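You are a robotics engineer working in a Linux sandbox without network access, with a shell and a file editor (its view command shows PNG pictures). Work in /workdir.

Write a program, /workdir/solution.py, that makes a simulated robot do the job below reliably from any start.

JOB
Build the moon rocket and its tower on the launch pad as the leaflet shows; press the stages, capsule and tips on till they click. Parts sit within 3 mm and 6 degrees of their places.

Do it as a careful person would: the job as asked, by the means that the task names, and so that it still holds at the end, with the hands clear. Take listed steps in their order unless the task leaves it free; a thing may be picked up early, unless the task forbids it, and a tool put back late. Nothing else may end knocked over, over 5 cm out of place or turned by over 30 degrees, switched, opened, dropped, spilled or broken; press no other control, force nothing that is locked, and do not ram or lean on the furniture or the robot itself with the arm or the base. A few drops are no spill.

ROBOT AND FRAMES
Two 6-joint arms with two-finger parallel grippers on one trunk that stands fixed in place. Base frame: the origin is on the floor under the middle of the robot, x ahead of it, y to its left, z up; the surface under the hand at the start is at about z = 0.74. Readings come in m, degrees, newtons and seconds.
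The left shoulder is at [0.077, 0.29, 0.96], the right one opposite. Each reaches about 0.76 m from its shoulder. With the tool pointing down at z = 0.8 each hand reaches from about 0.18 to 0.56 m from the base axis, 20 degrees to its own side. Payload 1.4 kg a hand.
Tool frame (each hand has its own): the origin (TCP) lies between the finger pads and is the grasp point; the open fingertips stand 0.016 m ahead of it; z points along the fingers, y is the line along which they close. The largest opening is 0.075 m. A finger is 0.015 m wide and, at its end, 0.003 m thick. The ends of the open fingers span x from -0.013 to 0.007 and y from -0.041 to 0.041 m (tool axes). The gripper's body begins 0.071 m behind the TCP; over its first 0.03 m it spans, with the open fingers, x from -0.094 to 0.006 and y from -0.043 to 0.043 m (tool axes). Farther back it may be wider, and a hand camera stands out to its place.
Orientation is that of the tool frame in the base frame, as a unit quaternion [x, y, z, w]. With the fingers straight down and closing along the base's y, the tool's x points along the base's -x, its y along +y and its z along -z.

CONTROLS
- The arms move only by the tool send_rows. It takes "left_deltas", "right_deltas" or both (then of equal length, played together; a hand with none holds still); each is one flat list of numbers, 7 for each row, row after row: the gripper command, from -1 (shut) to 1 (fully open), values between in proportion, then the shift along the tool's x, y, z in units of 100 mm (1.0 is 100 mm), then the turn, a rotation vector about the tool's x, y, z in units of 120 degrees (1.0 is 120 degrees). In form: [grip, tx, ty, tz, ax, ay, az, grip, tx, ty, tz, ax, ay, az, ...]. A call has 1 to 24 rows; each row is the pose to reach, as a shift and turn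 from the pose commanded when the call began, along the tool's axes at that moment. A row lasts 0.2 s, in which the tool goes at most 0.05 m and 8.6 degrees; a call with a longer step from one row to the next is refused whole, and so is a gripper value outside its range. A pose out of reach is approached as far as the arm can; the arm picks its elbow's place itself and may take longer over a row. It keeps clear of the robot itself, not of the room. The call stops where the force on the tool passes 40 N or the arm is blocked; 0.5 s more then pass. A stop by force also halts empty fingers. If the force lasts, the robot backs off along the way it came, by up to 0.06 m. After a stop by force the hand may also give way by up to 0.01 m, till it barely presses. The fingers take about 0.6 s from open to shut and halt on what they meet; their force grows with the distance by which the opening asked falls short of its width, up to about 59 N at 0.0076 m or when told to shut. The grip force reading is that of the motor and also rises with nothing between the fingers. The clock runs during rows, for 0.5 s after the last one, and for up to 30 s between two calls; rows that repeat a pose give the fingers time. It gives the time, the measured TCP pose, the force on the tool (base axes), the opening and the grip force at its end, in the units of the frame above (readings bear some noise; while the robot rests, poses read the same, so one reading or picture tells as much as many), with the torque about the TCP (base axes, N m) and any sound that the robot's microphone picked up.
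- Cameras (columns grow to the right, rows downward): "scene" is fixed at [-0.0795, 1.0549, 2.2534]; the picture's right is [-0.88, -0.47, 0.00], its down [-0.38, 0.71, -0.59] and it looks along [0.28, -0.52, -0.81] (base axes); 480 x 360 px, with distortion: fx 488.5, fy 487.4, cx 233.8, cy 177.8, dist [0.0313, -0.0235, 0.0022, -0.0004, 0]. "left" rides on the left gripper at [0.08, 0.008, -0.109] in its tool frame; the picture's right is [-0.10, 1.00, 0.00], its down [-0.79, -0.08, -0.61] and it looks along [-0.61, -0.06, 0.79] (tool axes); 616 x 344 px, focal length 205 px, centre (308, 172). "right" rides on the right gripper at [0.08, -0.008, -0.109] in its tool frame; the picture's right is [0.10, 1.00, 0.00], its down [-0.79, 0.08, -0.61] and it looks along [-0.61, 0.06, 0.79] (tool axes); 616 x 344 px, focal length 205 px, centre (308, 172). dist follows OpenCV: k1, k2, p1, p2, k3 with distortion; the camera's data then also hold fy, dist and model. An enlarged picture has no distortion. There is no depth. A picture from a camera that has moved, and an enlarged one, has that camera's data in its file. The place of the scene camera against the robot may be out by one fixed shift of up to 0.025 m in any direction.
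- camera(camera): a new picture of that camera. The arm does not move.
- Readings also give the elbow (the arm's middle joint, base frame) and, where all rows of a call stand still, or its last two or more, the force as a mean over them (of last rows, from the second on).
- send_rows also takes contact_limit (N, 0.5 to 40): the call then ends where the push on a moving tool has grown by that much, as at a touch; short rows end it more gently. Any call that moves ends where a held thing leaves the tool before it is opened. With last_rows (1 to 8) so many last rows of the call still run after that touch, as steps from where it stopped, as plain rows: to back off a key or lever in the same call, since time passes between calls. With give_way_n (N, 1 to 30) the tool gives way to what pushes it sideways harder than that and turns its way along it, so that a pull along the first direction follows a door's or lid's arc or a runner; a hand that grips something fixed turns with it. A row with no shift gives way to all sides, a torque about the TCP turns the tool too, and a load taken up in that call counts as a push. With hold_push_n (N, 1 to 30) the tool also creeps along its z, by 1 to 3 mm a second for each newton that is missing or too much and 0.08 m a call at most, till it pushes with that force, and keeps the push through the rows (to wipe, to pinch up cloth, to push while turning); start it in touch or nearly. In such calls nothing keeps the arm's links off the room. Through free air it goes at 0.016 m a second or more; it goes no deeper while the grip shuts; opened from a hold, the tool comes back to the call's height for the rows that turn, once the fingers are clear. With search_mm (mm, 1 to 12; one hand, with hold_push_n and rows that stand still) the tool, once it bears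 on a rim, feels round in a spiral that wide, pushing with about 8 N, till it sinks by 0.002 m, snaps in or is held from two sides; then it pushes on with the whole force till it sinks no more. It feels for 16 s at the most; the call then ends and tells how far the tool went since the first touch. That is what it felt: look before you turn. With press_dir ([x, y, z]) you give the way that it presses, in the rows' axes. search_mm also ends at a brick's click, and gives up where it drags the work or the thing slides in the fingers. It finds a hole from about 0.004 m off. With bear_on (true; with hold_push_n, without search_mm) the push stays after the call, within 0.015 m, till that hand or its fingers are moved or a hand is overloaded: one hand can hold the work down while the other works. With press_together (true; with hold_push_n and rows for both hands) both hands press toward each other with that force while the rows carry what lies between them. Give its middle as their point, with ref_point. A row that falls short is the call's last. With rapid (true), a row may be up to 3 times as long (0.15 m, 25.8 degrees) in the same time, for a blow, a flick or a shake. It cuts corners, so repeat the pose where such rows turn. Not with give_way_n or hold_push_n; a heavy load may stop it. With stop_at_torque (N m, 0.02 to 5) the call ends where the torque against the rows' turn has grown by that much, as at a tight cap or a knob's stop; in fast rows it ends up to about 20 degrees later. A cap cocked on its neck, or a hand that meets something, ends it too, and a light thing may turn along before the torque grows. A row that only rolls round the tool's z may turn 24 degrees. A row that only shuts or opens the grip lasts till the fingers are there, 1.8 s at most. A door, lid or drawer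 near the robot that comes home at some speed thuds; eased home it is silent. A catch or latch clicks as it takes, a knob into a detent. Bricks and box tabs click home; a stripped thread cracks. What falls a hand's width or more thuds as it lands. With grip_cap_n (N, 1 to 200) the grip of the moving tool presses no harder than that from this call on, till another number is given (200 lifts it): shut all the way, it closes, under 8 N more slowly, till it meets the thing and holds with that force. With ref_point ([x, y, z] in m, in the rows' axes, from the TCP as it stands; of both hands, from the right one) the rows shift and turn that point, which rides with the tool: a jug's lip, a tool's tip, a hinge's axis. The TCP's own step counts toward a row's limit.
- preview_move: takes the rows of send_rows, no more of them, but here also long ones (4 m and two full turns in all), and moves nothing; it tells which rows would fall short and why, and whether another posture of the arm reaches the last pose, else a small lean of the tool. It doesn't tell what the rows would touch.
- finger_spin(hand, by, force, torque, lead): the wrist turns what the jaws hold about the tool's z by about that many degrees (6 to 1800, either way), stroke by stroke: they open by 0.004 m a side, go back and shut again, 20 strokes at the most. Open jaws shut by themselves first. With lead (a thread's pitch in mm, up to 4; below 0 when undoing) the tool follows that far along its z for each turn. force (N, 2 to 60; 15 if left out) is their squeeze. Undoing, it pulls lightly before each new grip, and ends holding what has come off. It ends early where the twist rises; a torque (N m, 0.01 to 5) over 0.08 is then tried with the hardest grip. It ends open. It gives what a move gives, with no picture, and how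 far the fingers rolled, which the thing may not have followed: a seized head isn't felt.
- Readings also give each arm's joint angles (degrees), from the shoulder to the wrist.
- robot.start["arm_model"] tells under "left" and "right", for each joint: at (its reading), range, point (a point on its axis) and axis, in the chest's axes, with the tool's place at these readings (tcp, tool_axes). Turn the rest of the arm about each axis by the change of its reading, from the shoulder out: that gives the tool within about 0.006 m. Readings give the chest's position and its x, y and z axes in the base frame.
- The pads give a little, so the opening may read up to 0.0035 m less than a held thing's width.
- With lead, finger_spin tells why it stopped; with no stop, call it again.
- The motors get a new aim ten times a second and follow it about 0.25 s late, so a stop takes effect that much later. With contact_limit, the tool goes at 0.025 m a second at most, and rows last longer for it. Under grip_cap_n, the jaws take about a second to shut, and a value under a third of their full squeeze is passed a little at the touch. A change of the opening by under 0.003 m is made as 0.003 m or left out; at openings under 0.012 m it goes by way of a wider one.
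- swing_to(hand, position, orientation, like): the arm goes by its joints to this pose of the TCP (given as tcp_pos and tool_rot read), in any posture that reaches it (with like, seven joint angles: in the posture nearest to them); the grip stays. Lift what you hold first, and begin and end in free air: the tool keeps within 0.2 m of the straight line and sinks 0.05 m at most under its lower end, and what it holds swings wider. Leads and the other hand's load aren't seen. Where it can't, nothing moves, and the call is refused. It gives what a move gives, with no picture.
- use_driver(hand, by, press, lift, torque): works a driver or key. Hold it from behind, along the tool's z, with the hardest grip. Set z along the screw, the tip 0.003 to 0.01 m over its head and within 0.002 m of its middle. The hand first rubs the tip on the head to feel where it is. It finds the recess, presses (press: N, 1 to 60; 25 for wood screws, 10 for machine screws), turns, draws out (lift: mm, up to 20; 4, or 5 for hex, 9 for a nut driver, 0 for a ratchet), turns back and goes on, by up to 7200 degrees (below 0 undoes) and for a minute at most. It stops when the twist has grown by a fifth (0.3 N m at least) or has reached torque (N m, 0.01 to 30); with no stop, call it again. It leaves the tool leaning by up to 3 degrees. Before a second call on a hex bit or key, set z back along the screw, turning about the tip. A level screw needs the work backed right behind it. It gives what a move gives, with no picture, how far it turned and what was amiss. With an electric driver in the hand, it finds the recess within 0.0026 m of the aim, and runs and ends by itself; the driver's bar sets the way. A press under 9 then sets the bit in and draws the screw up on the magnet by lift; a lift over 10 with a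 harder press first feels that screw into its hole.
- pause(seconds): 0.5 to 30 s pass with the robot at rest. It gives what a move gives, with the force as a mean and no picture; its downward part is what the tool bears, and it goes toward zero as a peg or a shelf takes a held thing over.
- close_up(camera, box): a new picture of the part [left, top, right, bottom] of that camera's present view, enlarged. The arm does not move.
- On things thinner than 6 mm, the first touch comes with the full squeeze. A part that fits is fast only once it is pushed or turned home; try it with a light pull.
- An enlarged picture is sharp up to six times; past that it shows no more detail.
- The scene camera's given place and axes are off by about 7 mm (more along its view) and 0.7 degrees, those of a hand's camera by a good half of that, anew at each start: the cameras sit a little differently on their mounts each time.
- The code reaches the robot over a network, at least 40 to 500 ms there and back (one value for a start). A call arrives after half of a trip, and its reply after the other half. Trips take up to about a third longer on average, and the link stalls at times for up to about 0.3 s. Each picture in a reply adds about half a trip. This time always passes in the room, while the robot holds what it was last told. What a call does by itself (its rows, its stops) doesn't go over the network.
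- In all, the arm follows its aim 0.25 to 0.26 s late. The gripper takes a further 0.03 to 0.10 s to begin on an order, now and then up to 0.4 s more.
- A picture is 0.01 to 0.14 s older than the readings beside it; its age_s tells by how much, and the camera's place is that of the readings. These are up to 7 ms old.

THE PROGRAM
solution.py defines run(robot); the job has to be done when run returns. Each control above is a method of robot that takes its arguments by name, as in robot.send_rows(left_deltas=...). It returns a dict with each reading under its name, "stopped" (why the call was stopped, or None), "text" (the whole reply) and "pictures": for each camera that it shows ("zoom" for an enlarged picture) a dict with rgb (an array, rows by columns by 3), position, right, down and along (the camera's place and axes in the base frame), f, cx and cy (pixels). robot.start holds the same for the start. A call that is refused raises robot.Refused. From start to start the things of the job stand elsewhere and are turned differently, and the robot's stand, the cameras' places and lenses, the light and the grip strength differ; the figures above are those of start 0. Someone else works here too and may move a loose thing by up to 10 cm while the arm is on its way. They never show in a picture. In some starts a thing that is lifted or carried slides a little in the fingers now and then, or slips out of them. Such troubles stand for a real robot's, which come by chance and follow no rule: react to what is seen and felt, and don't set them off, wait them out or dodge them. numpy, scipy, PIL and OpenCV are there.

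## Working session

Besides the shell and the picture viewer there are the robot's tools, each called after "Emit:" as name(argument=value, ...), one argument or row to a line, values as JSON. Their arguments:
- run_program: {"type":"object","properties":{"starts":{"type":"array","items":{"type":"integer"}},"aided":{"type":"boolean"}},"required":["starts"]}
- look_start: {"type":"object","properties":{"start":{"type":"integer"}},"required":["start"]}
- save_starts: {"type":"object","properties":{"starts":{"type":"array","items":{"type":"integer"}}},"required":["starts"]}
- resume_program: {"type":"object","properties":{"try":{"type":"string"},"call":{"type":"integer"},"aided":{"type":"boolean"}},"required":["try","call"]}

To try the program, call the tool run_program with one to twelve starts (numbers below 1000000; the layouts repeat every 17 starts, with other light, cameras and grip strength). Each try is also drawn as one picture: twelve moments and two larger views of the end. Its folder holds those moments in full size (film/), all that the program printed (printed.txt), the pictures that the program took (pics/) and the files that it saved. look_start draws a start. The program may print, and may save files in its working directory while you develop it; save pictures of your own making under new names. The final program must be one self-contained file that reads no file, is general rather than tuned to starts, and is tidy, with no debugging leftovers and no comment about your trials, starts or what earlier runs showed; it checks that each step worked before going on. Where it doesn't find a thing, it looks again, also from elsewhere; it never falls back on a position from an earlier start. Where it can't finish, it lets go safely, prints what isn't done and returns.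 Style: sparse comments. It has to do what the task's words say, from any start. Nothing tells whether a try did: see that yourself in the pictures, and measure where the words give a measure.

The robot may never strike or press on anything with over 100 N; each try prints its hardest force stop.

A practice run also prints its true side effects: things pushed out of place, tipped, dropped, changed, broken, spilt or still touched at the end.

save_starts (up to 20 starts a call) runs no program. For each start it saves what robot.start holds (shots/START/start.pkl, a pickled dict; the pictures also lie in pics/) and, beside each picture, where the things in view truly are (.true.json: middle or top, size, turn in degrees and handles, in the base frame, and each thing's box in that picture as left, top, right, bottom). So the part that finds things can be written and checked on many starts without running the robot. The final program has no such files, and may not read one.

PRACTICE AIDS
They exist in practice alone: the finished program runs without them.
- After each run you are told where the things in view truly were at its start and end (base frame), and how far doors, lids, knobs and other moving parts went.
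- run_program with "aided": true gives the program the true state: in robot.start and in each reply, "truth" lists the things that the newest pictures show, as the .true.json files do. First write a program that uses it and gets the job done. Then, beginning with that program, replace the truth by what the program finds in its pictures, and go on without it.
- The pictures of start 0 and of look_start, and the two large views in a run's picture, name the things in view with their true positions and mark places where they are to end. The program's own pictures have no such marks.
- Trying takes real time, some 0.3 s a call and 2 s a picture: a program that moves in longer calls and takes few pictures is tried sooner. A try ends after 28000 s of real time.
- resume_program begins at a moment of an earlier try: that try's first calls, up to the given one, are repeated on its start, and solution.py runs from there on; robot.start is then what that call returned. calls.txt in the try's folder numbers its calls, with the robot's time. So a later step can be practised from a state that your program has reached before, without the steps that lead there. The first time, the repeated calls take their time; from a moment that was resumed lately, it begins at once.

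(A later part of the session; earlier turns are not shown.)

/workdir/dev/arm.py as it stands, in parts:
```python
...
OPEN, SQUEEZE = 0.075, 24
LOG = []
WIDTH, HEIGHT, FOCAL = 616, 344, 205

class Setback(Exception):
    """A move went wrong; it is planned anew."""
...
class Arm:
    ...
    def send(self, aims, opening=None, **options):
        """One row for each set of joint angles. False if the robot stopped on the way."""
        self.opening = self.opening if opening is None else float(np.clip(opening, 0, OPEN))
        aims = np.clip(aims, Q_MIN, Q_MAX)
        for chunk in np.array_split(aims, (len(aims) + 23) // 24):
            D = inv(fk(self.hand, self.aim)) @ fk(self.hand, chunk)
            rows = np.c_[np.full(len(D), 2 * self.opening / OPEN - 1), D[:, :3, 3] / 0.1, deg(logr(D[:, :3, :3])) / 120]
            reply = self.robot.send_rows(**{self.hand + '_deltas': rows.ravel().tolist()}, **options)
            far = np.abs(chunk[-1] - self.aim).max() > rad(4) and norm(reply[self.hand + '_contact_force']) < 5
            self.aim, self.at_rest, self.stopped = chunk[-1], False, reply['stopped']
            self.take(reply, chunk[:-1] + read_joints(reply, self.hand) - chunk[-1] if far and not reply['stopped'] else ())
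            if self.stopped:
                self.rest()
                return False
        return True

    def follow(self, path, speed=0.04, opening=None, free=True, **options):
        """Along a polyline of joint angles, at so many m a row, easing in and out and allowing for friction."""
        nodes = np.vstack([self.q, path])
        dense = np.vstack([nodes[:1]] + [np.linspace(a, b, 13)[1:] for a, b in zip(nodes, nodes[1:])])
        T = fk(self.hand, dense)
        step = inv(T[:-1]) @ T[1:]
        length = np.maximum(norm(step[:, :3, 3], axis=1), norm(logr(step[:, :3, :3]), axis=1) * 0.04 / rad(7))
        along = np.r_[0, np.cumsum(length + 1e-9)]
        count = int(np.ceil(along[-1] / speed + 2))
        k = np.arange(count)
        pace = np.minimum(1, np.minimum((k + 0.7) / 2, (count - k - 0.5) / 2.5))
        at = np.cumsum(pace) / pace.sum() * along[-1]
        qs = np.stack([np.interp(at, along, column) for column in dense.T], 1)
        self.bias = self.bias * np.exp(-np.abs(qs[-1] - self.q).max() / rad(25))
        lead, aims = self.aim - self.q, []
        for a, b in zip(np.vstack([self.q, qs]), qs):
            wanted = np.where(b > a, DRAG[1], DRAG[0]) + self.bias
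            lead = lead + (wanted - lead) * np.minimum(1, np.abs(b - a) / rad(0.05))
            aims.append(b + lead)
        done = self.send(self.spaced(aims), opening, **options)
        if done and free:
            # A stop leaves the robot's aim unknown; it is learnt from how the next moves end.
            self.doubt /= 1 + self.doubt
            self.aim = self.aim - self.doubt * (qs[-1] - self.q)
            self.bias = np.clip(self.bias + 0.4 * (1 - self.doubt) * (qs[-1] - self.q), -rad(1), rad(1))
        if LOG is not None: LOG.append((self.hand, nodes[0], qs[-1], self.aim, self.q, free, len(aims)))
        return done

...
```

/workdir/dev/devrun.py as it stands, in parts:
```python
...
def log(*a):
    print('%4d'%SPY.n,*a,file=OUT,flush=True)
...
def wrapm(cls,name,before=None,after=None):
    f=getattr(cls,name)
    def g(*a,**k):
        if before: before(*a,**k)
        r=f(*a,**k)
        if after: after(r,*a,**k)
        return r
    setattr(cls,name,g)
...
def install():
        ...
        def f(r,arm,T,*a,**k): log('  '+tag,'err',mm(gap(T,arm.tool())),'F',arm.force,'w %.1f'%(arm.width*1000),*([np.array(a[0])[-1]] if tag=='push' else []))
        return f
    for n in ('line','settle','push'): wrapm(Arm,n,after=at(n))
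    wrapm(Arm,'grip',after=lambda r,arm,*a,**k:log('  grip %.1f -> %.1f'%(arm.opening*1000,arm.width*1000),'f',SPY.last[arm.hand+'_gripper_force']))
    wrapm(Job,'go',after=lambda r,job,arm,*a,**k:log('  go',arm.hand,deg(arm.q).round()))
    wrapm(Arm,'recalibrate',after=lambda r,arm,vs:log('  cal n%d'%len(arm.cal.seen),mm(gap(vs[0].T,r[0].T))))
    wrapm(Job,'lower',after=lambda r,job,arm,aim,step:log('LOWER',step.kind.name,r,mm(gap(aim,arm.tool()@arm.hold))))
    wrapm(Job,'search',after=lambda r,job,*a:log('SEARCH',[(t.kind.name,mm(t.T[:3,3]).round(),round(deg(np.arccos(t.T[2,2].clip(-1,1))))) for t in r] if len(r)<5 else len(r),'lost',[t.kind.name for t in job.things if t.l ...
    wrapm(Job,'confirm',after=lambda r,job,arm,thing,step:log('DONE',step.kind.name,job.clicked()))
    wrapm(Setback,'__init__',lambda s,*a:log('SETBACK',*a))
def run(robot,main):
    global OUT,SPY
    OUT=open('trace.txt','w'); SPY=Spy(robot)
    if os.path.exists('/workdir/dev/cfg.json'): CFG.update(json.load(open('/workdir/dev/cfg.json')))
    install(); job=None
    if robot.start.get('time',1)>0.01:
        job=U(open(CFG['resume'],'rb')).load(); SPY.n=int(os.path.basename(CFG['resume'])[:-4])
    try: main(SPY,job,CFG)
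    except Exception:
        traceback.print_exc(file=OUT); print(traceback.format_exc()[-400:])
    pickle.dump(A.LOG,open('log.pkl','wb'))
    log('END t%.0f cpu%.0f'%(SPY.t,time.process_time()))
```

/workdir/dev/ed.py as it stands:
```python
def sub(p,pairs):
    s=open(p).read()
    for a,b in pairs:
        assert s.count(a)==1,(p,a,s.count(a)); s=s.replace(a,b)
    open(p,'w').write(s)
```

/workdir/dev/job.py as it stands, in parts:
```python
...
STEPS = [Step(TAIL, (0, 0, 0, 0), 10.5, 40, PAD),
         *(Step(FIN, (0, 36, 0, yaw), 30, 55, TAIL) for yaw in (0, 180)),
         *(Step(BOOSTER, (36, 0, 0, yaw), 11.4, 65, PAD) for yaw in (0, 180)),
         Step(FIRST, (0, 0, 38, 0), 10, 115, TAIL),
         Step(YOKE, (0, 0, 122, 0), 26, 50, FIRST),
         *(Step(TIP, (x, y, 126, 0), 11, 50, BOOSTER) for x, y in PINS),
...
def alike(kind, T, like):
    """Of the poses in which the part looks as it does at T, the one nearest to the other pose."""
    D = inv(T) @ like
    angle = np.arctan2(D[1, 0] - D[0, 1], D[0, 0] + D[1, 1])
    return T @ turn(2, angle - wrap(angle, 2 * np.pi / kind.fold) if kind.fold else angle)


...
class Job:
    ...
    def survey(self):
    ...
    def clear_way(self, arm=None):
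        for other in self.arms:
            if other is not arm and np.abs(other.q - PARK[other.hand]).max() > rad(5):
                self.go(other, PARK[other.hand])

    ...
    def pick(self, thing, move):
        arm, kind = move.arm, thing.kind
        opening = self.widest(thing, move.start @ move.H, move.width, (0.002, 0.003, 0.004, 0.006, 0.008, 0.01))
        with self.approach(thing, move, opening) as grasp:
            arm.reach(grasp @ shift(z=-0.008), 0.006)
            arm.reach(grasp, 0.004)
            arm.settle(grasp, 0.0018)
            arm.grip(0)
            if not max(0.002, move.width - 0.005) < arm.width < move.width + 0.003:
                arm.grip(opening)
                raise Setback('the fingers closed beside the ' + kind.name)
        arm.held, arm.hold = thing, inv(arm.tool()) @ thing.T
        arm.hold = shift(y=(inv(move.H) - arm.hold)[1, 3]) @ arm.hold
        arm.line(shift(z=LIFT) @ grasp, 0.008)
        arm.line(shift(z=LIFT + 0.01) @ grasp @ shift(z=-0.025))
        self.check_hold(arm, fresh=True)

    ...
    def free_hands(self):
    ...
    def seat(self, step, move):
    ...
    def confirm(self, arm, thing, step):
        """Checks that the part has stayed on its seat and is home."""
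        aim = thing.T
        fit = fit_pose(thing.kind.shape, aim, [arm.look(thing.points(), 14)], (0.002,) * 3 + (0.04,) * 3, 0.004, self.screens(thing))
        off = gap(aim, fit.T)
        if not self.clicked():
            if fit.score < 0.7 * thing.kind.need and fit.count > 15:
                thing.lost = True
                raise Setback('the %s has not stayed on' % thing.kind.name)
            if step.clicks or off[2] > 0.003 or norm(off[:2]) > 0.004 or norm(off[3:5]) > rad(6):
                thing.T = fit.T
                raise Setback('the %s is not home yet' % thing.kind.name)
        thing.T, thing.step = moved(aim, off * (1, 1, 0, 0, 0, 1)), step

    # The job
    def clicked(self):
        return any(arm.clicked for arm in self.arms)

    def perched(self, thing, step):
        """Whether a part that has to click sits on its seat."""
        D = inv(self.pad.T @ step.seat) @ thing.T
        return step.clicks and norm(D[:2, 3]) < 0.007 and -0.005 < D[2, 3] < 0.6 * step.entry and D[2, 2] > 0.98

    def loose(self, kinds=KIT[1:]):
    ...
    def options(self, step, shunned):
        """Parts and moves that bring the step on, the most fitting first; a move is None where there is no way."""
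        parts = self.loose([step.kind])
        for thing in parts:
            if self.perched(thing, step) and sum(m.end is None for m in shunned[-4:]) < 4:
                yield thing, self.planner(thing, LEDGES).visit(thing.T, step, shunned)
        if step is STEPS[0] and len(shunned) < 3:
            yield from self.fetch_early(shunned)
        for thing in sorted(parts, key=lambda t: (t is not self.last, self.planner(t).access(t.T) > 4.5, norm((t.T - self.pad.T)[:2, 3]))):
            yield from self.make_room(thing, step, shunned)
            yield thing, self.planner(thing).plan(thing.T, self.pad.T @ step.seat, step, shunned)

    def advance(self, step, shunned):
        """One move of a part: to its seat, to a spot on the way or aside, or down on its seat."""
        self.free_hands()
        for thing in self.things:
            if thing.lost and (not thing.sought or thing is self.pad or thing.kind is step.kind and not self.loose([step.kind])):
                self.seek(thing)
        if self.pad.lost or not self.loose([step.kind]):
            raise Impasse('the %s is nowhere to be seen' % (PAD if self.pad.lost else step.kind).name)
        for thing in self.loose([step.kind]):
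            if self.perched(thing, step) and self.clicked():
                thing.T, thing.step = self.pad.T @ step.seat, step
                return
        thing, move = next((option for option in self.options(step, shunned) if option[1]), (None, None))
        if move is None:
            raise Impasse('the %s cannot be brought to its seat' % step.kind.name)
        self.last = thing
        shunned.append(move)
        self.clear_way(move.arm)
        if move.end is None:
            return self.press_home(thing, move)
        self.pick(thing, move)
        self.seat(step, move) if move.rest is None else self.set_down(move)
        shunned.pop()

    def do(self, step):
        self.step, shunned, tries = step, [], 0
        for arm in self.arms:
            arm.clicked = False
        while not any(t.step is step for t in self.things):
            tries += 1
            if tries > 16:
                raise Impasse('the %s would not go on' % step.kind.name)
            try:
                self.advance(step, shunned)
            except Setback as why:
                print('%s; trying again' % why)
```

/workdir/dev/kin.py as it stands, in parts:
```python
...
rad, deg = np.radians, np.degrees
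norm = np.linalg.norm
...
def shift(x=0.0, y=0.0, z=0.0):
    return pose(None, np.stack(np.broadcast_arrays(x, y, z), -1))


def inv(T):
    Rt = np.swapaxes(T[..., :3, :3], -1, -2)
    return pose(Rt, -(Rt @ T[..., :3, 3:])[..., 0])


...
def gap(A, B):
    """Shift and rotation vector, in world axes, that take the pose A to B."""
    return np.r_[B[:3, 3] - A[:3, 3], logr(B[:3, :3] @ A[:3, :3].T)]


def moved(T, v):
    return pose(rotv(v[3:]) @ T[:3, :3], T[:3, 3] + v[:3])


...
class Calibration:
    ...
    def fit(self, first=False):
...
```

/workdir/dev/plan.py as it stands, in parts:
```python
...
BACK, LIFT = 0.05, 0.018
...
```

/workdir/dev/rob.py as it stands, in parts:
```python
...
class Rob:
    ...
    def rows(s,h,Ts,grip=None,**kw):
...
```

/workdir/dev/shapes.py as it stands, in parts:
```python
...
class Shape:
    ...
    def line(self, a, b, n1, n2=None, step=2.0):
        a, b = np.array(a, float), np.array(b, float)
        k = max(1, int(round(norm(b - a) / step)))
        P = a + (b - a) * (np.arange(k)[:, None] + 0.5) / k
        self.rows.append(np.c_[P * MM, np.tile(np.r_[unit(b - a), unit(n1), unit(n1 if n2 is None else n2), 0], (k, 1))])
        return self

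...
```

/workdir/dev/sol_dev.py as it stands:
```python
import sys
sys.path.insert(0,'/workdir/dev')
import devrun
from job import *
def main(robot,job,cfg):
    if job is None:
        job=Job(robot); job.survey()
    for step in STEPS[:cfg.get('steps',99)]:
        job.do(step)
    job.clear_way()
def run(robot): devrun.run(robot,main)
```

```bash
cd /workdir/dev; mkdir -p old6; cp kin.py vis.py shapes.py parts.py room.py find.py arm.py plan.py job.py old6/; python3 - <<'E'
from ed import sub
sub('job.py',[
("""        arm.line(shift(z=LIFT) @ grasp, 0.008)
        arm.line(shift(z=LIFT + 0.01) @ grasp @ shift(z=-0.025))
""","""        lift = LIFT + self.step.entry * self.perched(thing, self.step)
        arm.line(shift(z=lift) @ grasp, 0.008)
        arm.line(shift(z=lift + 0.01) @ grasp @ shift(z=-0.025))
"""),
("""        off = gap(aim, fit.T)
        if not self.clicked():
            if fit.score < 0.7 * thing.kind.need and fit.count > 15:
                thing.lost = True
                raise Setback('the %s has not stayed on' % thing.kind.name)
            if step.clicks or off[2] > 0.003 or norm(off[:2]) > 0.004 or norm(off[3:5]) > rad(6):
                thing.T = fit.T
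                raise Setback('the %s is not home yet' % thing.kind.name)
        thing.T, thing.step = moved(aim, off * (1, 1, 0, 0, 0, 1)), step
""","""        if not self.clicked() and fit.score < 0.7 * thing.kind.need and fit.count > 15:
            thing.lost = True
            raise Setback('the %s has not stayed on' % thing.kind.name)
        thing.T = fit.T
        if self.home(thing, step, aim):
            thing.T, thing.step = moved(aim, gap(aim, fit.T) * (1, 1, 0, 0, 0, 1)), step
        elif not (step.clicks and self.perched(thing, step)):
            raise Setback('the %s sits askew' % thing.kind.name)
"""),
("""        \"\"\"Checks that the part has stayed on its seat and is home.\"\"\"""","""        \"\"\"Checks that the part has stayed on its seat; one that has not clicked yet is left to be pressed home.\"\"\""""),
("""        \"\"\"Whether a part that has to click sits on its seat.\"\"\"
        D = inv(self.pad.T @ step.seat) @ thing.T
        return step.clicks and norm(D[:2, 3]) < 0.007 and -0.005 < D[2, 3] < 0.6 * step.entry and D[2, 2] > 0.98
""","""        \"\"\"Whether the part is on the step's seat, home or not.\"\"\"
        D = inv(self.pad.T @ step.seat) @ thing.T
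        return norm(D[:2, 3]) < 0.007 and -0.005 < D[2, 3] < 0.6 * step.entry and D[2, 2] > 0.98

    def home(self, thing, step, seat):
        off = gap(seat, alike(thing.kind, thing.T, seat))
        return self.clicked() if step.clicks else off[2] < 0.003 and norm(off[:2]) < 0.004 and norm(off[3:5]) < rad(6)
"""),
("""            if self.perched(thing, step) and sum(m.end is None for m in shunned[-4:]) < 4:""",
 """            if step.clicks and self.perched(thing, step) and sum(m.end is None for m in shunned[-4:]) < 4:"""),
("""            if self.perched(thing, step) and self.clicked():""","""            if self.perched(thing, step) and self.home(thing, step, self.pad.T @ step.seat):"""),
("""            except Setback as why:
                print('%s; trying again' % why)
""","""            except Setback as why:
                print('%s; trying again' % why)

    def withdraw(self):
        \"\"\"Sets down what is held and takes the hands clear.\"\"\"
        for _ in range(4):
            try:
                self.free_hands()
                return self.clear_way()
            except (Setback, Impasse) as why:
                print(why)


def run(robot):
    job = Job(robot)
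    try:
        job.survey()
        for step in STEPS:
            job.do(step)
    except Exception as why:
        print('Stopping: %s.' % why)
    if job.room:
        job.withdraw()
    undone = [step.kind.name for step in STEPS if not any(thing.step is step for thing in job.things)]
    print('Not put on: %s.' % ', '.join(undone) if undone else 'The rocket and its tower stand on the pad.')
""")])
sub('arm.py',[("""            reply = self.robot.send_rows(**{self.hand + '_deltas': rows.ravel().tolist()}, **options)
""","""            try:
                reply = self.robot.send_rows(**{self.hand + '_deltas': rows.ravel().tolist()}, **options)
            except self.robot.Refused as why:
                raise Setback('a move was refused: %s' % why)
"""),("LOG = []\n",""),("        if LOG is not None: LOG.append((self.hand, nodes[0], qs[-1], self.aim, self.q, free, len(aims)))\n","")])
sub('devrun.py',[("    pickle.dump(A.LOG,open('log.pkl','wb'))\n",""),
("    wrapm(Job,'confirm',after=lambda r,job,arm,thing,step:log('DONE',step.kind.name,job.clicked()))\n","    wrapm(Job,'do',after=lambda r,job,step:log('DONE',step.kind.name,job.clicked()))\n"),
("log('END t%.0f cpu%.0f'%(SPY.t,time.process_time()))","import resource; log('END t%.0f cpu%.0f mem%.0f'%(SPY.t,time.process_time(),resource.getrusage(0).ru_maxrss/1024))")])
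open('sol_dev.py','w').write('''import sys
sys.path.insert(0,'/workdir/dev')
import devrun
from job import *
def main(robot,job,cfg):
    if job is None:
        job=Job(robot); job.survey()
    try:
        for step in STEPS[:cfg.get('steps',99)]:
            if not any(t.step is step for t in job.things): job.do(step)
    finally:
        job.withdraw()
def run(robot): devrun.run(robot,main)
''')
E
cp sol_dev.py ../solution.py; python3 -c "import job, devrun"; cat kin.py vis.py | head -400
```

```text
import numpy as np
from scipy.spatial.transform import Rotation as Rot

rad, deg = np.radians, np.degrees
norm = np.linalg.norm
EX, EY, EZ = np.eye(3)
MM = 0.001


def unit(v):
    v = np.asarray(v, float)
    return v / np.maximum(norm(v, axis=-1, keepdims=True), 1e-12)


def rotv(v):
    return Rot.from_rotvec(np.asarray(v, float)).as_matrix()


def logr(R):
    return Rot.from_matrix(R).as_rotvec()


def turn(axis, angle):
    """Rotation (4x4) about the coordinate axis 0, 1 or 2; the angle may be an array."""
    angle = np.asarray(angle, float)
    T = np.zeros(angle.shape + (4, 4))
    i, j = (axis + 1) % 3, (axis + 2) % 3
    T[..., axis, axis] = T[..., 3, 3] = 1
    T[..., i, i] = T[..., j, j] = np.cos(angle)
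    T[..., j, i] = np.sin(angle)
    T[..., i, j] = -np.sin(angle)
    return T


def pose(R=None, p=(0, 0, 0)):
    R, p = np.eye(3) if R is None else np.asarray(R), np.asarray(p, float)
    T = np.zeros(np.broadcast_shapes(R.shape[:-2], p.shape[:-1]) + (4, 4))
    T[..., :3, :3], T[..., :3, 3], T[..., 3, 3] = R, p, 1
    return T


def shift(x=0.0, y=0.0, z=0.0):
    return pose(None, np.stack(np.broadcast_arrays(x, y, z), -1))


def inv(T):
    Rt = np.swapaxes(T[..., :3, :3], -1, -2)
    return pose(Rt, -(Rt @ T[..., :3, 3:])[..., 0])


def apply(T, P):
    return np.asarray(P) @ np.swapaxes(T[..., :3, :3], -1, -2) + (T[..., None, :3, 3] if T.ndim > 2 else T[:3, 3])


def twist(v):
    return pose(rotv(v[3:]), v[:3])


def gap(A, B):
    """Shift and rotation vector, in world axes, that take the pose A to B."""
    return np.r_[B[:3, 3] - A[:3, 3], logr(B[:3, :3] @ A[:3, :3].T)]


def moved(T, v):
    return pose(rotv(v[3:]) @ T[:3, :3], T[:3, 3] + v[:3])


def frame_z(z, x_hint, p):
    z = unit(z)
    y = unit(np.cross(z, x_hint))
    return pose(np.stack([np.cross(y, z), y, z + 0 * y], -1), p)


def wrap(a, period=2 * np.pi):
    return (a + period / 2) % period - period / 2


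UPPER, FORE, FORE_OFF, WRIST, TOOL, TOOL_OFF = 0.264, 0.245, 0.06, 0.0737, 0.1666, 0.044
BASE = {'left': np.array([0.06, 0.3, 0.96]), 'right': np.array([0.06, -0.3, 0.96])}
SIDE = {'left': 1, 'right': -1}
Q_MIN, Q_MAX = rad([-148, -88, 16, -88, -88, -118]), rad([148, 118, 175, 88, 88, 118])
AXES = (2, 1, 1, 1, 0, 2)
LINKS = [shift(0.02), shift(z=UPPER), shift(-FORE_OFF, 0, FORE), shift(z=WRIST), shift(z=TOOL), shift(TOOL_OFF)]


def frames(hand, q):
    """Frames of the six joints (yaw, shoulder, elbow, pitch, side, roll) and of the TCP."""
    T, out = pose(None, BASE[hand]), []
    for j in range(6):
        T = T @ turn(AXES[j], q[..., j])
        out.append(T)
        T = T @ LINKS[j]
    return out + [T]


def fk(hand, q):
    return frames(hand, q)[-1]


def jacobian(hand, q, point=None):
    F = frames(hand, q)
    point = F[6][:3, 3] if point is None else point
    axes = np.array([F[j][:3, AXES[j]] for j in range(6)])
    return np.vstack([np.cross(axes, point - np.array([f[:3, 3] for f in F[:6]])).T, axes.T])


def ik(hand, T):
    """Joint angles, elbow up; NaN where the pose is out of reach."""
    z = T[..., :3, 2]
    w = T[..., :3, 3] - TOOL_OFF * T[..., :3, 0] - TOOL * z - BASE[hand]
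    yaw = np.arctan2(w[..., 1], w[..., 0])
    ahead = z[..., 0] * np.cos(yaw) + z[..., 1] * np.sin(yaw)
    side = np.arcsin(np.clip(z[..., 0] * np.sin(yaw) - z[..., 1] * np.cos(yaw), -1, 1))
    pitch = wrap(np.arctan2(ahead, z[..., 2]) - 2.2) + 2.2
    r = np.hypot(w[..., 0], w[..., 1]) - 0.02 - WRIST * np.sin(pitch)
    h = w[..., 2] - WRIST * np.cos(pitch)
    fore = np.hypot(FORE, FORE_OFF)
    c = (r * r + h * h - UPPER ** 2 - fore ** 2) / (2 * UPPER * fore)
    bend = np.where(np.abs(c) <= 1, np.arccos(np.clip(c, -1, 1)), np.nan)
    shoulder = np.arctan2(r, h) - np.arctan2(fore * np.sin(bend), UPPER + fore * c)
    elbow = bend + np.arctan2(FORE_OFF, FORE)
    M = inv(turn(2, yaw) @ turn(1, pitch) @ turn(0, side)) @ T
    return np.stack([yaw, shoulder, elbow, pitch - shoulder - elbow, side, np.arctan2(M[..., 1, 0], M[..., 0, 0])], -1)


def joint_room(q):
    return np.nan_to_num(np.minimum(q - Q_MIN, Q_MAX - q), nan=-1).min(-1)


def read_joints(reply, hand):
    """Joint angles from the joint readings and the finer TCP reading together."""
    s, a = SIDE[hand], reply[hand + '_joint angles']
    q = rad([-s * a[0], a[1], a[3], a[4], s * (90 - a[5]), -s * a[6]])
    T = pose(Rot.from_quat(reply[hand + '_tool_rot']).as_matrix(), reply[hand + '_tcp_pos'])
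    weight = np.repeat([10.0, 0.5], 3)
    A = np.vstack([jacobian(hand, q) * weight[:, None], np.eye(6)])
    return q + np.linalg.lstsq(A, np.r_[gap(fk(hand, q), T) * weight, np.zeros(6)], rcond=None)[0]


LINK_MASS = np.array([0, 1.47, 0.98, 0.47, 0.4, 0.8])
PLAY = rad([0.19, 0.04, 0.04, 0.08, 0.06, 0.03])
MOUNT = {'left': twist([0.0796, 0.0087, -0.1102, -0.4963, -0.5476, 1.602]),
         'right': twist([0.0802, -0.0074, -0.1096, -0.5335, -0.4836, 1.4146])}


def leeway(hand, q):
    """How far the posture is from the ends of the joints and from the trunk, as an angle."""
    F = frames(hand, q)
    lens = (F[6] @ MOUNT[hand])[..., :3, 3]
    ahead = np.min([F[4][..., 0, 3], F[5][..., 0, 3], lens[..., 0] + np.maximum(0, lens[..., 2] - 0.88)], 0) - 0.18
    return np.fmin(joint_room(q), np.minimum(4 * ahead, rad(142) - q[..., 2]))


def weight_torque(hand, q):
    F = frames(hand, q)
    P = np.stack([f[..., :3, 3] for f in F[:6]], -2)
    axes = np.stack([f[..., :3, k] for f, k in zip(F, AXES)], -2)
    centres = (P + np.roll(P, -1, -2)) / 2
    centres[..., 4, :] = P[..., 4, :] + 0.02 * F[5][..., :3, 2]
    centres[..., 5, :] = P[..., 4, :] + 0.07 * F[5][..., :3, 2] + 0.01 * F[5][..., :3, 0]
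    beyond = np.triu(np.ones((6, 6))) * LINK_MASS
    lever = beyond @ centres - beyond.sum(1)[:, None] * P
    return 9.81 * (lever[..., 0] * axes[..., 1] - lever[..., 1] * axes[..., 0])


class Calibration:
    """Where an arm's camera truly is, given the readings; fitted to camera poses seen on the mat's grid.

    The unknowns: shift and turn of the arm's base, joint offsets, camera mount, sag under weight, play."""
    MEAN = np.r_[0, 0, -0.003, 0, rad(-0.8), 0, np.zeros(12), rad([0, 0.045, 0.05, 0.33, 0.75, 0.5]), -0.85 * PLAY]
    SPREAD = np.r_[0.02, 0.006, 0.004, rad([0.3, 0.6, 2.5]), rad([0.01, 0.5, 0.5, 2.2, 1.8, 1.8]), [0.004] * 3,
                   rad([0.5, 0.7, 0.7]), rad([0.001, 0.01, 0.03, 0.08, 0.15, 0.4]), rad([0.05, 0.02, 0.02, 0.02, 0.03, 0.02])]
    NOISE = np.r_[0.0004, 0.0005, 0.0004, rad([0.07, 0.07, 0.09])]

    def __init__(self, hand):
        self.hand, self.seen = hand, []
        self.mean, self.p, self.cov = self.MEAN.copy(), self.MEAN.copy(), np.diag(self.SPREAD ** 2)

    def base(self):
        return shift(*BASE[self.hand]) @ twist(self.p[:6]) @ shift(*-BASE[self.hand])

    def mount(self):
        return MOUNT[self.hand] @ twist(self.p[12:18])

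    def bend(self, q, play=0):
        return self.p[6:12] + self.p[18:24] * weight_torque(self.hand, q) + self.p[24:30] * play

    def camera(self, q, play=0):
        return self.base() @ fk(self.hand, q + self.bend(q, play)) @ self.mount()

    def slopes(self, q, play, C):
        J = jacobian(self.hand, q, C[:3, 3])
        base = np.eye(6)
        base[:3, 3:] = np.cross(np.eye(3), C[:3, 3] - BASE[self.hand]).T
        return np.hstack([base, J, np.kron(np.eye(2), C[:3, :3]), J * weight_torque(self.hand, q), J * play])

    def fit(self, first=False):
        for with_y in (0, 0, 1, 1) if first else (1, 1):
            H = np.diag(self.SPREAD ** -2.0)
            g = H @ (self.mean - self.p)
            rows = []
            for q, play, seen, x_period, cov in self.seen:
                C = self.camera(q, play)
                rows.append((gap(C, seen), self.slopes(q, play, C), x_period, cov))
            centre = np.angle(sum(np.exp(2j * np.pi * row[0][1] / 0.01) for row in rows)) / (2 * np.pi) * 0.01
            for e, J, x_period, cov in rows:
                e[0], e[1] = wrap(e[0], x_period), wrap(e[1] - centre, 0.01) + centre
                W = np.linalg.inv(cov + np.diag(self.NOISE ** 2 + np.eye(6)[1] * (1 - with_y)))
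                if len(rows) > 7:
                    W /= np.sqrt(1 + e @ W @ e / 30)
                H += J.T @ W @ J
                g += J.T @ W @ e
            self.cov = np.linalg.inv(H)
            self.p = self.p + self.cov @ g
import copy
import cv2
from kin import *

MAT_Z, TABLE_Z = 0.748, 0.74


class View:
    """A picture with its pinhole, the camera's pose T and the bodies near the lens that hide things."""

    def __init__(self, picture, T, cast):
        self.rgb, self.T, self.cast = np.ascontiguousarray(picture['rgb']), T, cast
        self.f, self.c = float(picture['f']), np.array([picture['cx'], picture['cy']], float) - 0.5
        self.h, self.w = self.rgb.shape[:2]
        self.near, self.cache = [], {}

    def blurred(self, step):
        level = int(round(np.log2(step) * 1.5))
        if level not in self.cache:
            self.cache[level] = cv2.GaussianBlur(self.rgb.astype(np.float32), (0, 0), 0.7 * 2 ** (level / 1.5))
        return self.cache[level]

    def posed(self, T):
        """The same picture, with the camera's pose given anew."""
        view = copy.copy(self)
        view.T, view.near = T, [(shape, T @ inv(self.T) @ Tn, slack) for shape, Tn, slack in self.near]
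        return view

    def pix(self, Pc):
        return Pc[..., :2] / np.maximum(Pc[..., 2:], 1e-3) * self.f + self.c

    def project(self, P):
        return self.pix((np.asarray(P) - self.T[:3, 3]) @ self.T[:3, :3])

    def sample(self, image, P):
        """What an image of this view's size holds where the points fall; 0 outside."""
        Pc = (np.asarray(P) - self.T[:3, 3]) @ self.T[:3, :3]
        u, v = np.moveaxis(np.rint(self.pix(Pc)).astype(int), -1, 0)
        inside = (u >= 0) & (u < self.w) & (v >= 0) & (v < self.h) & (Pc[..., 2] > 0)
        return image[v * inside, u * inside] * inside

    def paint(self, image, shape, T, value, rim=3):
        """Fills the shape's silhouette."""
        for _, points in shape.solids:
            P = apply(inv(self.T) @ T, points)
            front, back = P[P[:, 2] > 0.005], P[P[:, 2] <= 0.005]
            if len(front):
                cut = front[:, None] + (back - front[:, None]) * ((0.005 - front[:, None, 2:]) / (back[:, 2:] - front[:, None, 2:]))
                hull = cv2.convexHull(self.pix(np.vstack([front, cut.reshape(-1, 3)])).clip(-3e4, 3e4).round().astype(np.int32))
                cv2.fillConvexPoly(image, hull, value)
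                if rim:
                    cv2.polylines(image, [hull], True, value, 2 * rim)
        return image

    def rays(self, uv):
        uv = np.asarray(uv, float)
        return np.concatenate([(uv - self.c) / self.f, np.ones(uv.shape[:-1] + (1,))], -1)

    def on_plane(self, uv, z):
        d = self.rays(uv) @ self.T[:3, :3].T
        return self.T[:3, 3] + d * ((z - self.T[2, 3]) / np.minimum(d[..., 2:], -1e-3))


def green_mask(rgb):
    f = cv2.GaussianBlur(rgb, (0, 0), 1.5).astype(np.float32) + 4
    r, g, b = f[..., 0], f[..., 1], f[..., 2]
    return (g > 1.1 * r) & (g > 0.98 * b) & (g > 25)


def chroma(rgb):
    """Logarithms of red and of blue over green."""
    f = np.log(cv2.GaussianBlur(rgb.astype(np.float32), (0, 0), 1.2) + 4)
    return f[..., ::2] - f[..., 1:2]


def ridge_points(view):
    """Rays through the thin bright lines on the mat, the planes that hold those lines, and their strength."""
    g = cv2.GaussianBlur(np.log(view.rgb.astype(np.float32) @ np.float32([0.45, 0.35, 0.2]) + 30), (0, 0), 1.1)
    gy, gx = np.gradient(g)
    gxx, gyy, gxy = (cv2.Sobel(g, cv2.CV_32F, *order, ksize=3) / 4 for order in ((2, 0), (0, 2), (1, 1)))
    half = np.hypot((gxx - gyy) / 2, gxy)
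    low = (gxx + gyy) / 2 - half
    angle = 0.5 * np.arctan2(-2 * gxy, gyy - gxx)
    nx, ny = np.cos(angle), np.sin(angle)
    t = -(gx * nx + gy * ny) / np.minimum(low, -1e-6)
    mask = cv2.erode(green_mask(view.rgb).astype(np.uint8), np.ones((5, 5), np.uint8), borderValue=0) > 0
    ok = mask & (low < -0.003) & (np.abs(t) < 0.55) & (np.abs(low + 2 * half) < -0.6 * low)
    v, u = np.nonzero(ok)
    ray = view.rays(np.c_[u + (t * nx)[ok], v + (t * ny)[ok]])
    return ray, unit(np.cross(ray, np.c_[-ny[ok], nx[ok], 0 * u])), -low[ok], np.full(len(u), view.f)


def grid_pose(views, T0):
    """The camera's pose from the mat's grid: a line at every cm, a heavy one at every 5 cm of x. Also x's period and the doubt."""
    ray, normal, power, f = (np.concatenate(x) for x in zip(*map(ridge_points, views)))
    steep = -unit(ray @ T0[:3, :3].T)[:, 2]
    keep = np.nonzero((steep > 0.2) & (0.01 * f * steep ** 2 * norm(ray, axis=1) > 4 * (T0[2, 3] - MAT_Z)))[0]
    if len(keep) < 600:
        return None
    luck = np.minimum(power[keep], np.percentile(power[keep], 60)) * np.random.default_rng(0).random(len(keep))
    keep = keep[np.argsort(-luck)[:9000]]
    ray, normal, power, f = ray[keep], normal[keep], power[keep], f[keep]
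    weight = np.minimum(power / np.median(power), 3)
    for trust in (0.03, 0.003, 0.0003):
        R = T0[:3, :3]
        for scale in (0.15, 0.12, 0.1, 0.08, 0.06, 0.05, 0.04, 0.04):
            n = normal @ R.T
            axis = (np.abs(n[:, 0]) < np.abs(n[:, 1])).astype(int)
            along = np.eye(3)[1 - axis]
            e, J = (n * along).sum(1), np.cross(n, along)
            w = weight / (1 + (e / scale) ** 2) ** 2
            w /= w.sum()
            R = rotv(np.linalg.solve((J.T * w) @ J + trust * np.eye(3), trust * logr(T0[:3, :3] @ R.T) - J.T @ (w * e))) @ R
        ok = np.abs(e) < 0.15
        if min((axis[ok] == 0).sum(), (axis[ok] == 1).sum()) > 150:
            found = lay_grid(pose(R, T0[:3, 3]), ray[ok], axis[ok], weight[ok], f[ok], power[ok])
            if found and norm(gap(T0, found[0])[3:]) < rad(10):
                return found
    return None


def lay_grid(T0, ray, axis, weight, f, power):
    R, p, each = T0[:3, :3], T0[:3, 3], np.arange(len(ray))
    d = ray @ R.T
    flat, height = d[:, :2] / np.maximum(-d[:, 2:], 0.05), p[2] - MAT_Z
    sample = flat[::max(1, len(flat) // 150)]
    near = np.exp(-((flat - sample[:, None]) ** 2).sum(2) * (height / 0.06) ** 2) * weight / (1 + (flat ** 2).sum(1))
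    centre = sample[np.argmax(np.minimum(near @ (axis == 0), near @ (axis == 1)))]
    far = norm(flat - centre, axis=1) * height
    close = far < 0.11
    heights = np.maximum(height + np.arange(-0.035, 0.035, 0.001), 0.02)
    wave = np.exp(2j * np.pi * heights[:, None] * (flat - centre)[each, axis][close] / 0.01 - (far[close] / 0.055) ** 2) * weight[close]
    sums = np.stack([wave[:, axis[close] == k].sum(1) for k in (0, 1)], 1)
    best = np.argmax(np.abs(sums).sum(1))
    p = np.r_[p[:2] + wrap(-np.angle(sums[best]) / (2 * np.pi) * 0.01 - p[:2] - centre * heights[best], 0.01), MAT_Z + heights[best]]
    for reach in (0.05, 0.05, 0.06, 0.08, 0.1, 0.13, 0.17, 0.22, 0.3, 1, 1, 1):
        d = ray @ R.T
        d[:, 2] = np.minimum(d[:, 2], -0.05)
        s = (MAT_Z - p[2]) / d[:, 2]
        x = (p + d * s[:, None])[each, axis]
        e = wrap(x, 0.01)
        g = np.eye(3)[axis] - EZ * (d[each, axis] / d[:, 2])[:, None]
        J = np.c_[g, np.cross(d * s[:, None], g)]
        pixel = norm(g, axis=1) * np.maximum(s, 0.01) / f
        sigma = np.minimum(0.0015, pixel * 0.7 + (0.0006 if reach < 1 else 0.00005))
        w = weight * (far < reach) / (1 + (e / sigma) ** 2) ** 2 / pixel ** 2
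        H = (J.T * w) @ J + np.diag([1e2] * 3 + [1e3] * 3)
        step = -np.linalg.solve(H, J.T @ (w * e))
        p, R = p + step[:3], rotv(step[3:]) @ R
    hit = np.abs(e) < np.minimum(0.001, pixel + 0.0001)
    if np.average(hit, weights=weight) < 0.7 or np.diag(np.linalg.inv(H))[3:].max() > rad(0.1) ** 2:
        return None
    mass = np.bincount(np.round(x / 0.01).astype(int) % 5, power * hit * (axis == 0), 5)
    p[0] -= 0.01 * np.argmax(mass)
    return pose(R, p), 0.05 if mass.max() > 2 * np.sort(mass)[-2] else 0.01, 30 * np.linalg.inv(H)
```

Emit:
run_program(
  starts=[38,42,43,29,30,31],
  aided=true,
)

```text
start 38: the program ran to its end; ended at 1729 s after 1063 calls; force stops 1, the hardest at 40 N; side effects: none; picture: runs/037_start38/film.png
truly, at the start (base frame, m): launch pad middle [0.412, 0.013, 0.764], turned -12.0 degrees; tail unit middle [0.594, 0.13, 0.772], turned 108.0 degrees; tail fin middle [0.376, 0.251, 0.775], turned -90.0 degrees; short booster pair middle [0.321, 0.2, 0.816], turned 174.0 degrees; tail fin middle [0.376, 0.326, 0.775], turned -90.0 degrees; short booster pair middle [0.596, 0.272, 0.816], turned 177.0 degrees; booster yoke middle [0.315, -0.165, 0.755], turned 128.0 degrees; launch tower middle [0.569, -0.183, 0.833], turned -90.0 degrees; first stage middle [0.473, 0.342, 0.77], turned 157.0 degrees; red booster tip middle [0.454, -0.224, 0.759], turned -50.0 degrees; red booster tip middle [0.421, -0.406, 0.759], turned -43.0 degrees; red booster tip middle [0.621, -0.296, 0.759], turned 38.0 degrees; red booster tip middle [0.356, -0.399, 0.759], turned 172.0 degrees; second stage middle [0.586, 0.009, 0.768], turned -66.0 degrees; crew capsule middle [0.293, -0.408, 0.761],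 turned 125.0 degrees; nose spike middle [0.322, -0.356, 0.755], turned 169.0 degrees
truly, at the end (base frame, m): launch pad middle [0.411, 0.013, 0.764], turned -12.0 degrees; tail unit middle [0.411, 0.013, 0.79], turned -12.0 degrees; tail fin middle [0.42, 0.048, 0.794], turned -14.0 degrees; short booster pair middle [0.537, -0.013, 0.773], turned -45.0 degrees; tail fin middle [0.404, -0.024, 0.794], turned 170.0 degrees; short booster pair middle [0.376, 0.021, 0.835], turned 167.0 degrees; booster yoke middle [0.41, 0.013, 0.896], turned 167.0 degrees; launch tower middle [0.568, -0.183, 0.833], turned -90.0 degrees; first stage middle [0.411, 0.013, 0.86], turned 157.0 degrees; red booster tip middle [0.371, 0.004, 0.91], turned -83.0 degrees; red booster tip middle [0.421, -0.406, 0.759], turned -43.0 degrees; red booster tip middle [0.378, 0.037, 0.91], turned 126.0 degrees; red booster tip middle [0.438, -0.012, 0.911], turned -110.0 degrees; second stage middle [0.601, -0.005, 0.768], turned -54.0 degrees; crew capsule middle [0.293, -0.408, 0.761], turned 125.0 degrees; nose spike middle [0.321, -0.356, 0.756], turned 169.0 degrees
the right hand did not get there; trying again
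the booster tip has not clicked; trying again
the booster tip is not where it was; trying again
the booster tip has not clicked; trying again
the booster tip has not clicked; trying again
~~^^^^^^^^^^^^^
  File "solution.py", line 10, in main
    if not any(t.step is step for t in job.things): job.do(step)
                                                    ~~~~~~^^^^^^
  File "/workdir/dev/devrun.py", line 49, in g
    r=f(*a,**k)
  File "/workdir/dev/job.py", line 505, in do
    raise Impasse('the %s would not go on' % step.kind.name)
arm.Impasse: the booster tip would not go on

start 42: the program ran to its end; ended at 1135 s after 691 calls; force stops 0; side effects: none; picture: runs/037_start42/film.png
truly, at the start (base frame, m): launch pad middle [0.484, 0.076, 0.764], turned -3.0 degrees; tail unit middle [0.601, 0.202, 0.772], turned -107.0 degrees; tail fin middle [0.372, 0.31, 0.775], turned -90.0 degrees; short booster pair middle [0.331, 0.105, 0.816], turned 34.0 degrees; tail fin middle [0.372, 0.385, 0.775], turned -90.0 degrees; short booster pair middle [0.576, 0.416, 0.816], turned -114.0 degrees; booster yoke middle [0.315, -0.104, 0.755], turned -56.0 degrees; launch tower middle [0.562, -0.125, 0.833], turned -90.0 degrees; first stage middle [0.362, 0.462, 0.768], turned 92.0 degrees; red booster tip middle [0.425, -0.318, 0.759], turned -35.0 degrees; red booster tip middle [0.464, -0.331, 0.759], turned -131.0 degrees; red booster tip middle [0.268, 0.001, 0.751], turned -166.0 degrees; red booster tip middle [0.613, -0.044, 0.759], turned -119.0 degrees; second stage middle [0.335, -0.29, 0.768], turned -78.0 degrees; crew capsule middle [0.559, -0.242, 0.765], turned 42.0 degrees; nose spike middle [0.517, -0.05, 0.755], turned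 -14.0 degrees
truly, at the end (base frame, m): launch pad middle [0.484, 0.076, 0.764], turned -3.0 degrees; tail unit middle [0.485, 0.076, 0.79], turned 178.0 degrees; tail fin middle [0.486, 0.112, 0.794], turned -2.0 degrees; short booster pair middle [0.521, 0.074, 0.834], turned 177.0 degrees; tail fin middle [0.484, 0.04, 0.794], turned 178.0 degrees; short booster pair middle [0.478, 0.266, 0.76], turned -126.0 degrees; booster yoke middle [0.315, -0.104, 0.755], turned -56.0 degrees; launch tower middle [0.562, -0.125, 0.833], turned -90.0 degrees; first stage middle [0.365, 0.462, 0.768], turned 50.0 degrees; red booster tip middle [0.425, -0.318, 0.759], turned -35.0 degrees; red booster tip middle [0.464, -0.332, 0.759], turned -131.0 degrees; red booster tip middle [0.166, 0.115, 0.057], turned -112.0 degrees; red booster tip middle [0.613, -0.044, 0.759], turned -119.0 degrees; second stage middle [0.335, -0.29, 0.768], turned -78.0 degrees; crew capsule middle [0.559, -0.242, 0.765], turned 42.0 degrees; nose spike middle [0.518, -0.05, 0.756], turned -14.0 degrees
the booster pair does not go on; trying again
the booster pair is not where it was; trying again
the left hand did not get there; trying again
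the left hand did not get there; trying again
the left hand did not get there; trying again
the left hand did not get there; trying again
the left hand did not get there; trying again
the left hand did not get there; trying again
the left hand did not get there; trying again
the left hand did not get there; trying again
the left hand did not get there; trying again
the left hand did not get there; trying again
the left hand did not get there; trying again
the left hand did not get there; trying again
the left hand did not get there; trying again
the left hand did not get there; trying again
the left hand did not get there; trying again
the left hand did not get there; trying again
the left hand did not get there; trying again
~^^^^^^^^^^^^^
  File "solution.py", line 10, in main
    if not any(t.step is step for t in job.things): job.do(step)
                                                    ~~~~~~^^^^^^
  File "/workdir/dev/devrun.py", line 49, in g
    r=f(*a,**k)
  File "/workdir/dev/job.py", line 505, in do
    raise Impasse('the %s would not go on' % step.kind.name)
arm.Impasse: the booster pair would not go on

start 43: the program ran to its end; ended at 1671 s after 1167 calls; force stops 0; side effects: none; picture: runs/037_start43/film.png
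truly, at the start (base frame, m): launch pad middle [0.499, 0.189, 0.764], turned 175.0 degrees; tail unit middle [0.298, 0.194, 0.772], turned 152.0 degrees; tail fin middle [0.353, 0.437, 0.775], turned -88.0 degrees; short booster pair middle [0.42, 0.348, 0.816], turned 162.0 degrees; tail fin middle [0.351, 0.512, 0.775], turned -88.0 degrees; short booster pair middle [0.406, 0.56, 0.816], turned -11.0 degrees; booster yoke middle [0.345, -0.034, 0.755], turned 14.0 degrees; launch tower middle [0.557, 0.008, 0.833], turned -88.0 degrees; first stage middle [0.538, 0.545, 0.77], turned 176.0 degrees; red booster tip middle [0.265, 0.01, 0.751], turned 81.0 degrees; red booster tip middle [0.381, -0.258, 0.751], turned 150.0 degrees; red booster tip middle [0.432, -0.041, 0.759], turned -35.0 degrees; red booster tip middle [0.33, 0.107, 0.759], turned 145.0 degrees; second stage middle [0.503, -0.202, 0.768], turned 163.0 degrees; crew capsule middle [0.61, -0.053, 0.765], turned 97.0 degrees; nose spike middle [0.542, -0.069, 0.755], turned -28.0 degrees
truly, at the end (base frame, m): launch pad middle [0.499, 0.189, 0.764], turned 175.0 degrees; tail unit middle [0.499, 0.189, 0.79], turned -5.0 degrees; tail fin middle [0.496, 0.153, 0.794], turned 175.0 degrees; short booster pair middle [0.463, 0.192, 0.834], turned 175.0 degrees; tail fin middle [0.502, 0.225, 0.794], turned -5.0 degrees; short booster pair middle [0.535, 0.186, 0.834], turned -5.0 degrees; booster yoke middle [0.499, 0.189, 0.895], turned -5.0 degrees; launch tower middle [0.417, 0.147, 0.851], turned -5.0 degrees; first stage middle [0.499, 0.189, 0.859], turned 2.0 degrees; red booster tip middle [0.465, 0.209, 0.91], turned -171.0 degrees; red booster tip middle [0.462, 0.175, 0.91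], turned -142.0 degrees; red booster tip middle [0.533, 0.169, 0.91], turned -25.0 degrees; red booster tip middle [0.536, 0.203, 0.91], turned -162.0 degrees; second stage middle [0.499, 0.189, 0.93], turned 92.0 degrees; crew capsule middle [0.499, 0.189, 0.965], turned 103.0 degrees; nose spike middle [0.499, 0.189, 0.992], turned -6.0 degrees
the fin does not go on; trying again
the fin does not go on; trying again

start 29: the program ran to its end; ended at 1381 s after 942 calls; force stops 0; side effects: none; picture: runs/037_start29/film.png
truly, at the start (base frame, m): launch pad middle [0.492, 0.19, 0.764], turned -7.0 degrees; tail unit middle [0.335, 0.143, 0.769], turned -13.0 degrees; tail fin middle [0.422, 0.46, 0.775], turned -90.0 degrees; short booster pair middle [0.397, 0.424, 0.816], turned -84.0 degrees; tail fin middle [0.422, 0.535, 0.775], turned -90.0 degrees; short booster pair middle [0.618, 0.471, 0.816], turned -46.0 degrees; booster yoke middle [0.351, 0.007, 0.755], turned -165.0 degrees; launch tower middle [0.612, 0.025, 0.833], turned -90.0 degrees; first stage middle [0.593, 0.566, 0.77], turned -8.0 degrees; red booster tip middle [0.629, -0.029, 0.759], turned 92.0 degrees; red booster tip middle [0.631, -0.158, 0.759], turned -58.0 degrees; red booster tip middle [0.503, -0.015, 0.759], turned 71.0 degrees; red booster tip middle [0.5, -0.273, 0.751], turned -125.0 degrees; second stage middle [0.559, 0.035, 0.768], turned -85.0 degrees; crew capsule middle [0.639, 0.11, 0.765], turned 55.0 degrees; nose spike middle [0.431, -0.039, 0.755], turned 112.0 degrees
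truly, at the end (base frame, m): launch pad middle [0.492, 0.19, 0.764], turned -7.0 degrees; tail unit middle [0.492, 0.19, 0.79], turned 173.0 degrees; tail fin middle [0.497, 0.226, 0.794], turned -8.0 degrees; short booster pair middle [0.528, 0.185, 0.834], turned 173.0 degrees; short booster pair middle [0.456, 0.194, 0.834], turned 173.0 degrees; booster yoke middle [0.492, 0.19, 0.895], turned -7.0 degrees; launch tower middle [0.576, 0.23, 0.851], turned -7.0 degrees; first stage middle [0.492, 0.19, 0.859], turned 30.0 degrees; red booster tip middle [0.458, 0.211, 0.91], turned 125.0 degrees; red booster tip middle [0.526, 0.169, 0.91], turned -26.0 degrees; red booster tip middle [0.454, 0.178, 0.91], turned -137.0 degrees; red booster tip middle [0.53, 0.202, 0.91], turned 74.0 degrees; second stage middle [0.492, 0.19, 0.93], turned 67.0 degrees; crew capsule middle [0.492, 0.19, 0.965], turned -32.0 degrees; nose spike middle [0.492, 0.19, 0.992], turned -117.0 degrees

start 30: the program ran to its end; ended at 1678 s after 850 calls; force stops 0; side effects: none; picture: runs/037_start30/film.png
truly, at the start (base frame, m): launch pad middle [0.474, 0.193, 0.763], turned -175.0 degrees; tail unit middle [0.475, 0.348, 0.772], turned -124.0 degrees; tail fin middle [0.48, 0.399, 0.775], turned -90.0 degrees; short booster pair middle [0.566, 0.322, 0.816], turned -17.0 degrees; tail fin middle [0.48, 0.474, 0.775], turned -90.0 degrees; short booster pair middle [0.636, 0.424, 0.816], turned 56.0 degrees; booster yoke middle [0.447, -0.081, 0.755], turned -5.0 degrees; launch tower middle [0.669, -0.036, 0.833], turned -90.0 degrees; first stage middle [0.634, 0.482, 0.77], turned -90.0 degrees; red booster tip middle [0.486, -0.241,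 0.759], turned -86.0 degrees; red booster tip middle [0.716, -0.15, 0.759], turned 67.0 degrees; red booster tip middle [0.58, 0.028, 0.759], turned 95.0 degrees; red booster tip middle [0.396, -0.179, 0.753], turned -153.0 degrees; second stage middle [0.43, -0.276, 0.763], turned -66.0 degrees; crew capsule middle [0.707, 0.023, 0.765], turned -11.0 degrees; nose spike middle [0.698, -0.102, 0.755], turned 37.0 degrees
truly, at the end (base frame, m): launch pad middle [0.474, 0.193, 0.763], turned -175.0 degrees; tail unit middle [0.474, 0.192, 0.789], turned 5.0 degrees; tail fin middle [0.477, 0.156, 0.793], turned -175.0 degrees; short booster pair middle [0.437, 0.189, 0.833], turned -175.0 degrees; tail fin middle [0.47, 0.229, 0.793], turned 6.0 degrees; short booster pair middle [0.509, 0.196, 0.834], turned 5.0 degrees; booster yoke middle [0.473, 0.192, 0.894], turned 5.0 degrees; launch tower middle [0.4, 0.135, 0.849], turned -175.0 degrees; first stage middle [0.473, 0.192, 0.858], turned 91.0 degrees; red booster tip middle [0.435, 0.206, 0.908], turned -135.0 degrees; red booster tip middle [0.438, 0.172, 0.908], turned -69.0 degrees; red booster tip middle [0.507, 0.213, 0.909], turned 117.0 degrees; red booster tip middle [0.51, 0.179, 0.909], turned -123.0 degrees; second stage middle [0.472, 0.192, 0.929], turned 105.0 degrees; crew capsule middle [0.471, 0.192, 0.964], turned -69.0 degrees; nose spike middle [0.471, 0.192, 0.991], turned -92.0 degrees

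start 31: the program ran to its end; ended at 1542 s after 956 calls; force stops 0; side effects: none; picture: runs/037_start31/film.png
truly, at the start (base frame, m): launch pad middle [0.422, 0.2, 0.764], turned -90.0 degrees; tail unit middle [0.27, 0.085, 0.772], turned 6.0 degrees; tail fin middle [0.322, 0.46, 0.775], turned -90.0 degrees; short booster pair middle [0.53, 0.252, 0.816], turned -16.0 degrees; tail fin middle [0.322, 0.535, 0.775], turned -90.0 degrees; short booster pair middle [0.54, 0.476, 0.816], turned 3.0 degrees; booster yoke middle [0.549, -0.164, 0.755], turned 102.0 degrees; launch tower middle [0.512, 0.025, 0.833], turned -90.0 degrees; first stage middle [0.42, 0.509, 0.77], turned 108.0 degrees; red booster tip middle [0.636, -0.019, 0.751], turned 75.0 degrees; red booster tip middle [0.434, -0.174, 0.759], turned -84.0 degrees; red booster tip middle [0.52, 0.108, 0.759], turned -144.0 degrees; red booster tip middle [0.292, -0.071, 0.759], turned -127.0 degrees; second stage middle [0.466, 0.328, 0.768], turned -82.0 degrees; crew capsule middle [0.313, -0.135, 0.765], turned 34.0 degrees; nose spike middle [0.569, 0.01, 0.755], turned -85.0 degrees
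truly, at the end (base frame, m): launch pad middle [0.422, 0.2, 0.764], turned -90.0 degrees; tail unit middle [0.422, 0.2, 0.79], turned 90.0 degrees; tail fin middle [0.458, 0.2, 0.794], turned -89.0 degrees; short booster pair middle [0.422, 0.164, 0.834], turned -90.0 degrees; tail fin middle [0.385, 0.2, 0.794], turned 90.0 degrees; short booster pair middle [0.422, 0.236, 0.834], turned -90.0 degrees; booster yoke middle [0.422, 0.2, 0.895], turned 90.0 degrees; launch tower middle [0.472, 0.122, 0.851], turned -90.0 degrees; first stage middle [0.422, 0.2, 0.859], turned -10.0 degrees; red booster tip middle [0.405, 0.164, 0.91], turned 21.0 degrees; red booster tip middle [0.439, 0.164, 0.91], turned -27.0 degrees; red booster tip middle [0.405, 0.236, 0.91], turned 98.0 degrees; red booster tip middle [0.439, 0.236, 0.91], turned 94.0 degrees; second stage middle [0.422, 0.2, 0.93], turned 47.0 degrees; crew capsule middle [0.422, 0.2, 0.965], turned 108.0 degrees; nose spike middle [0.422, 0.2, 0.992], turned 114.0 degrees
```

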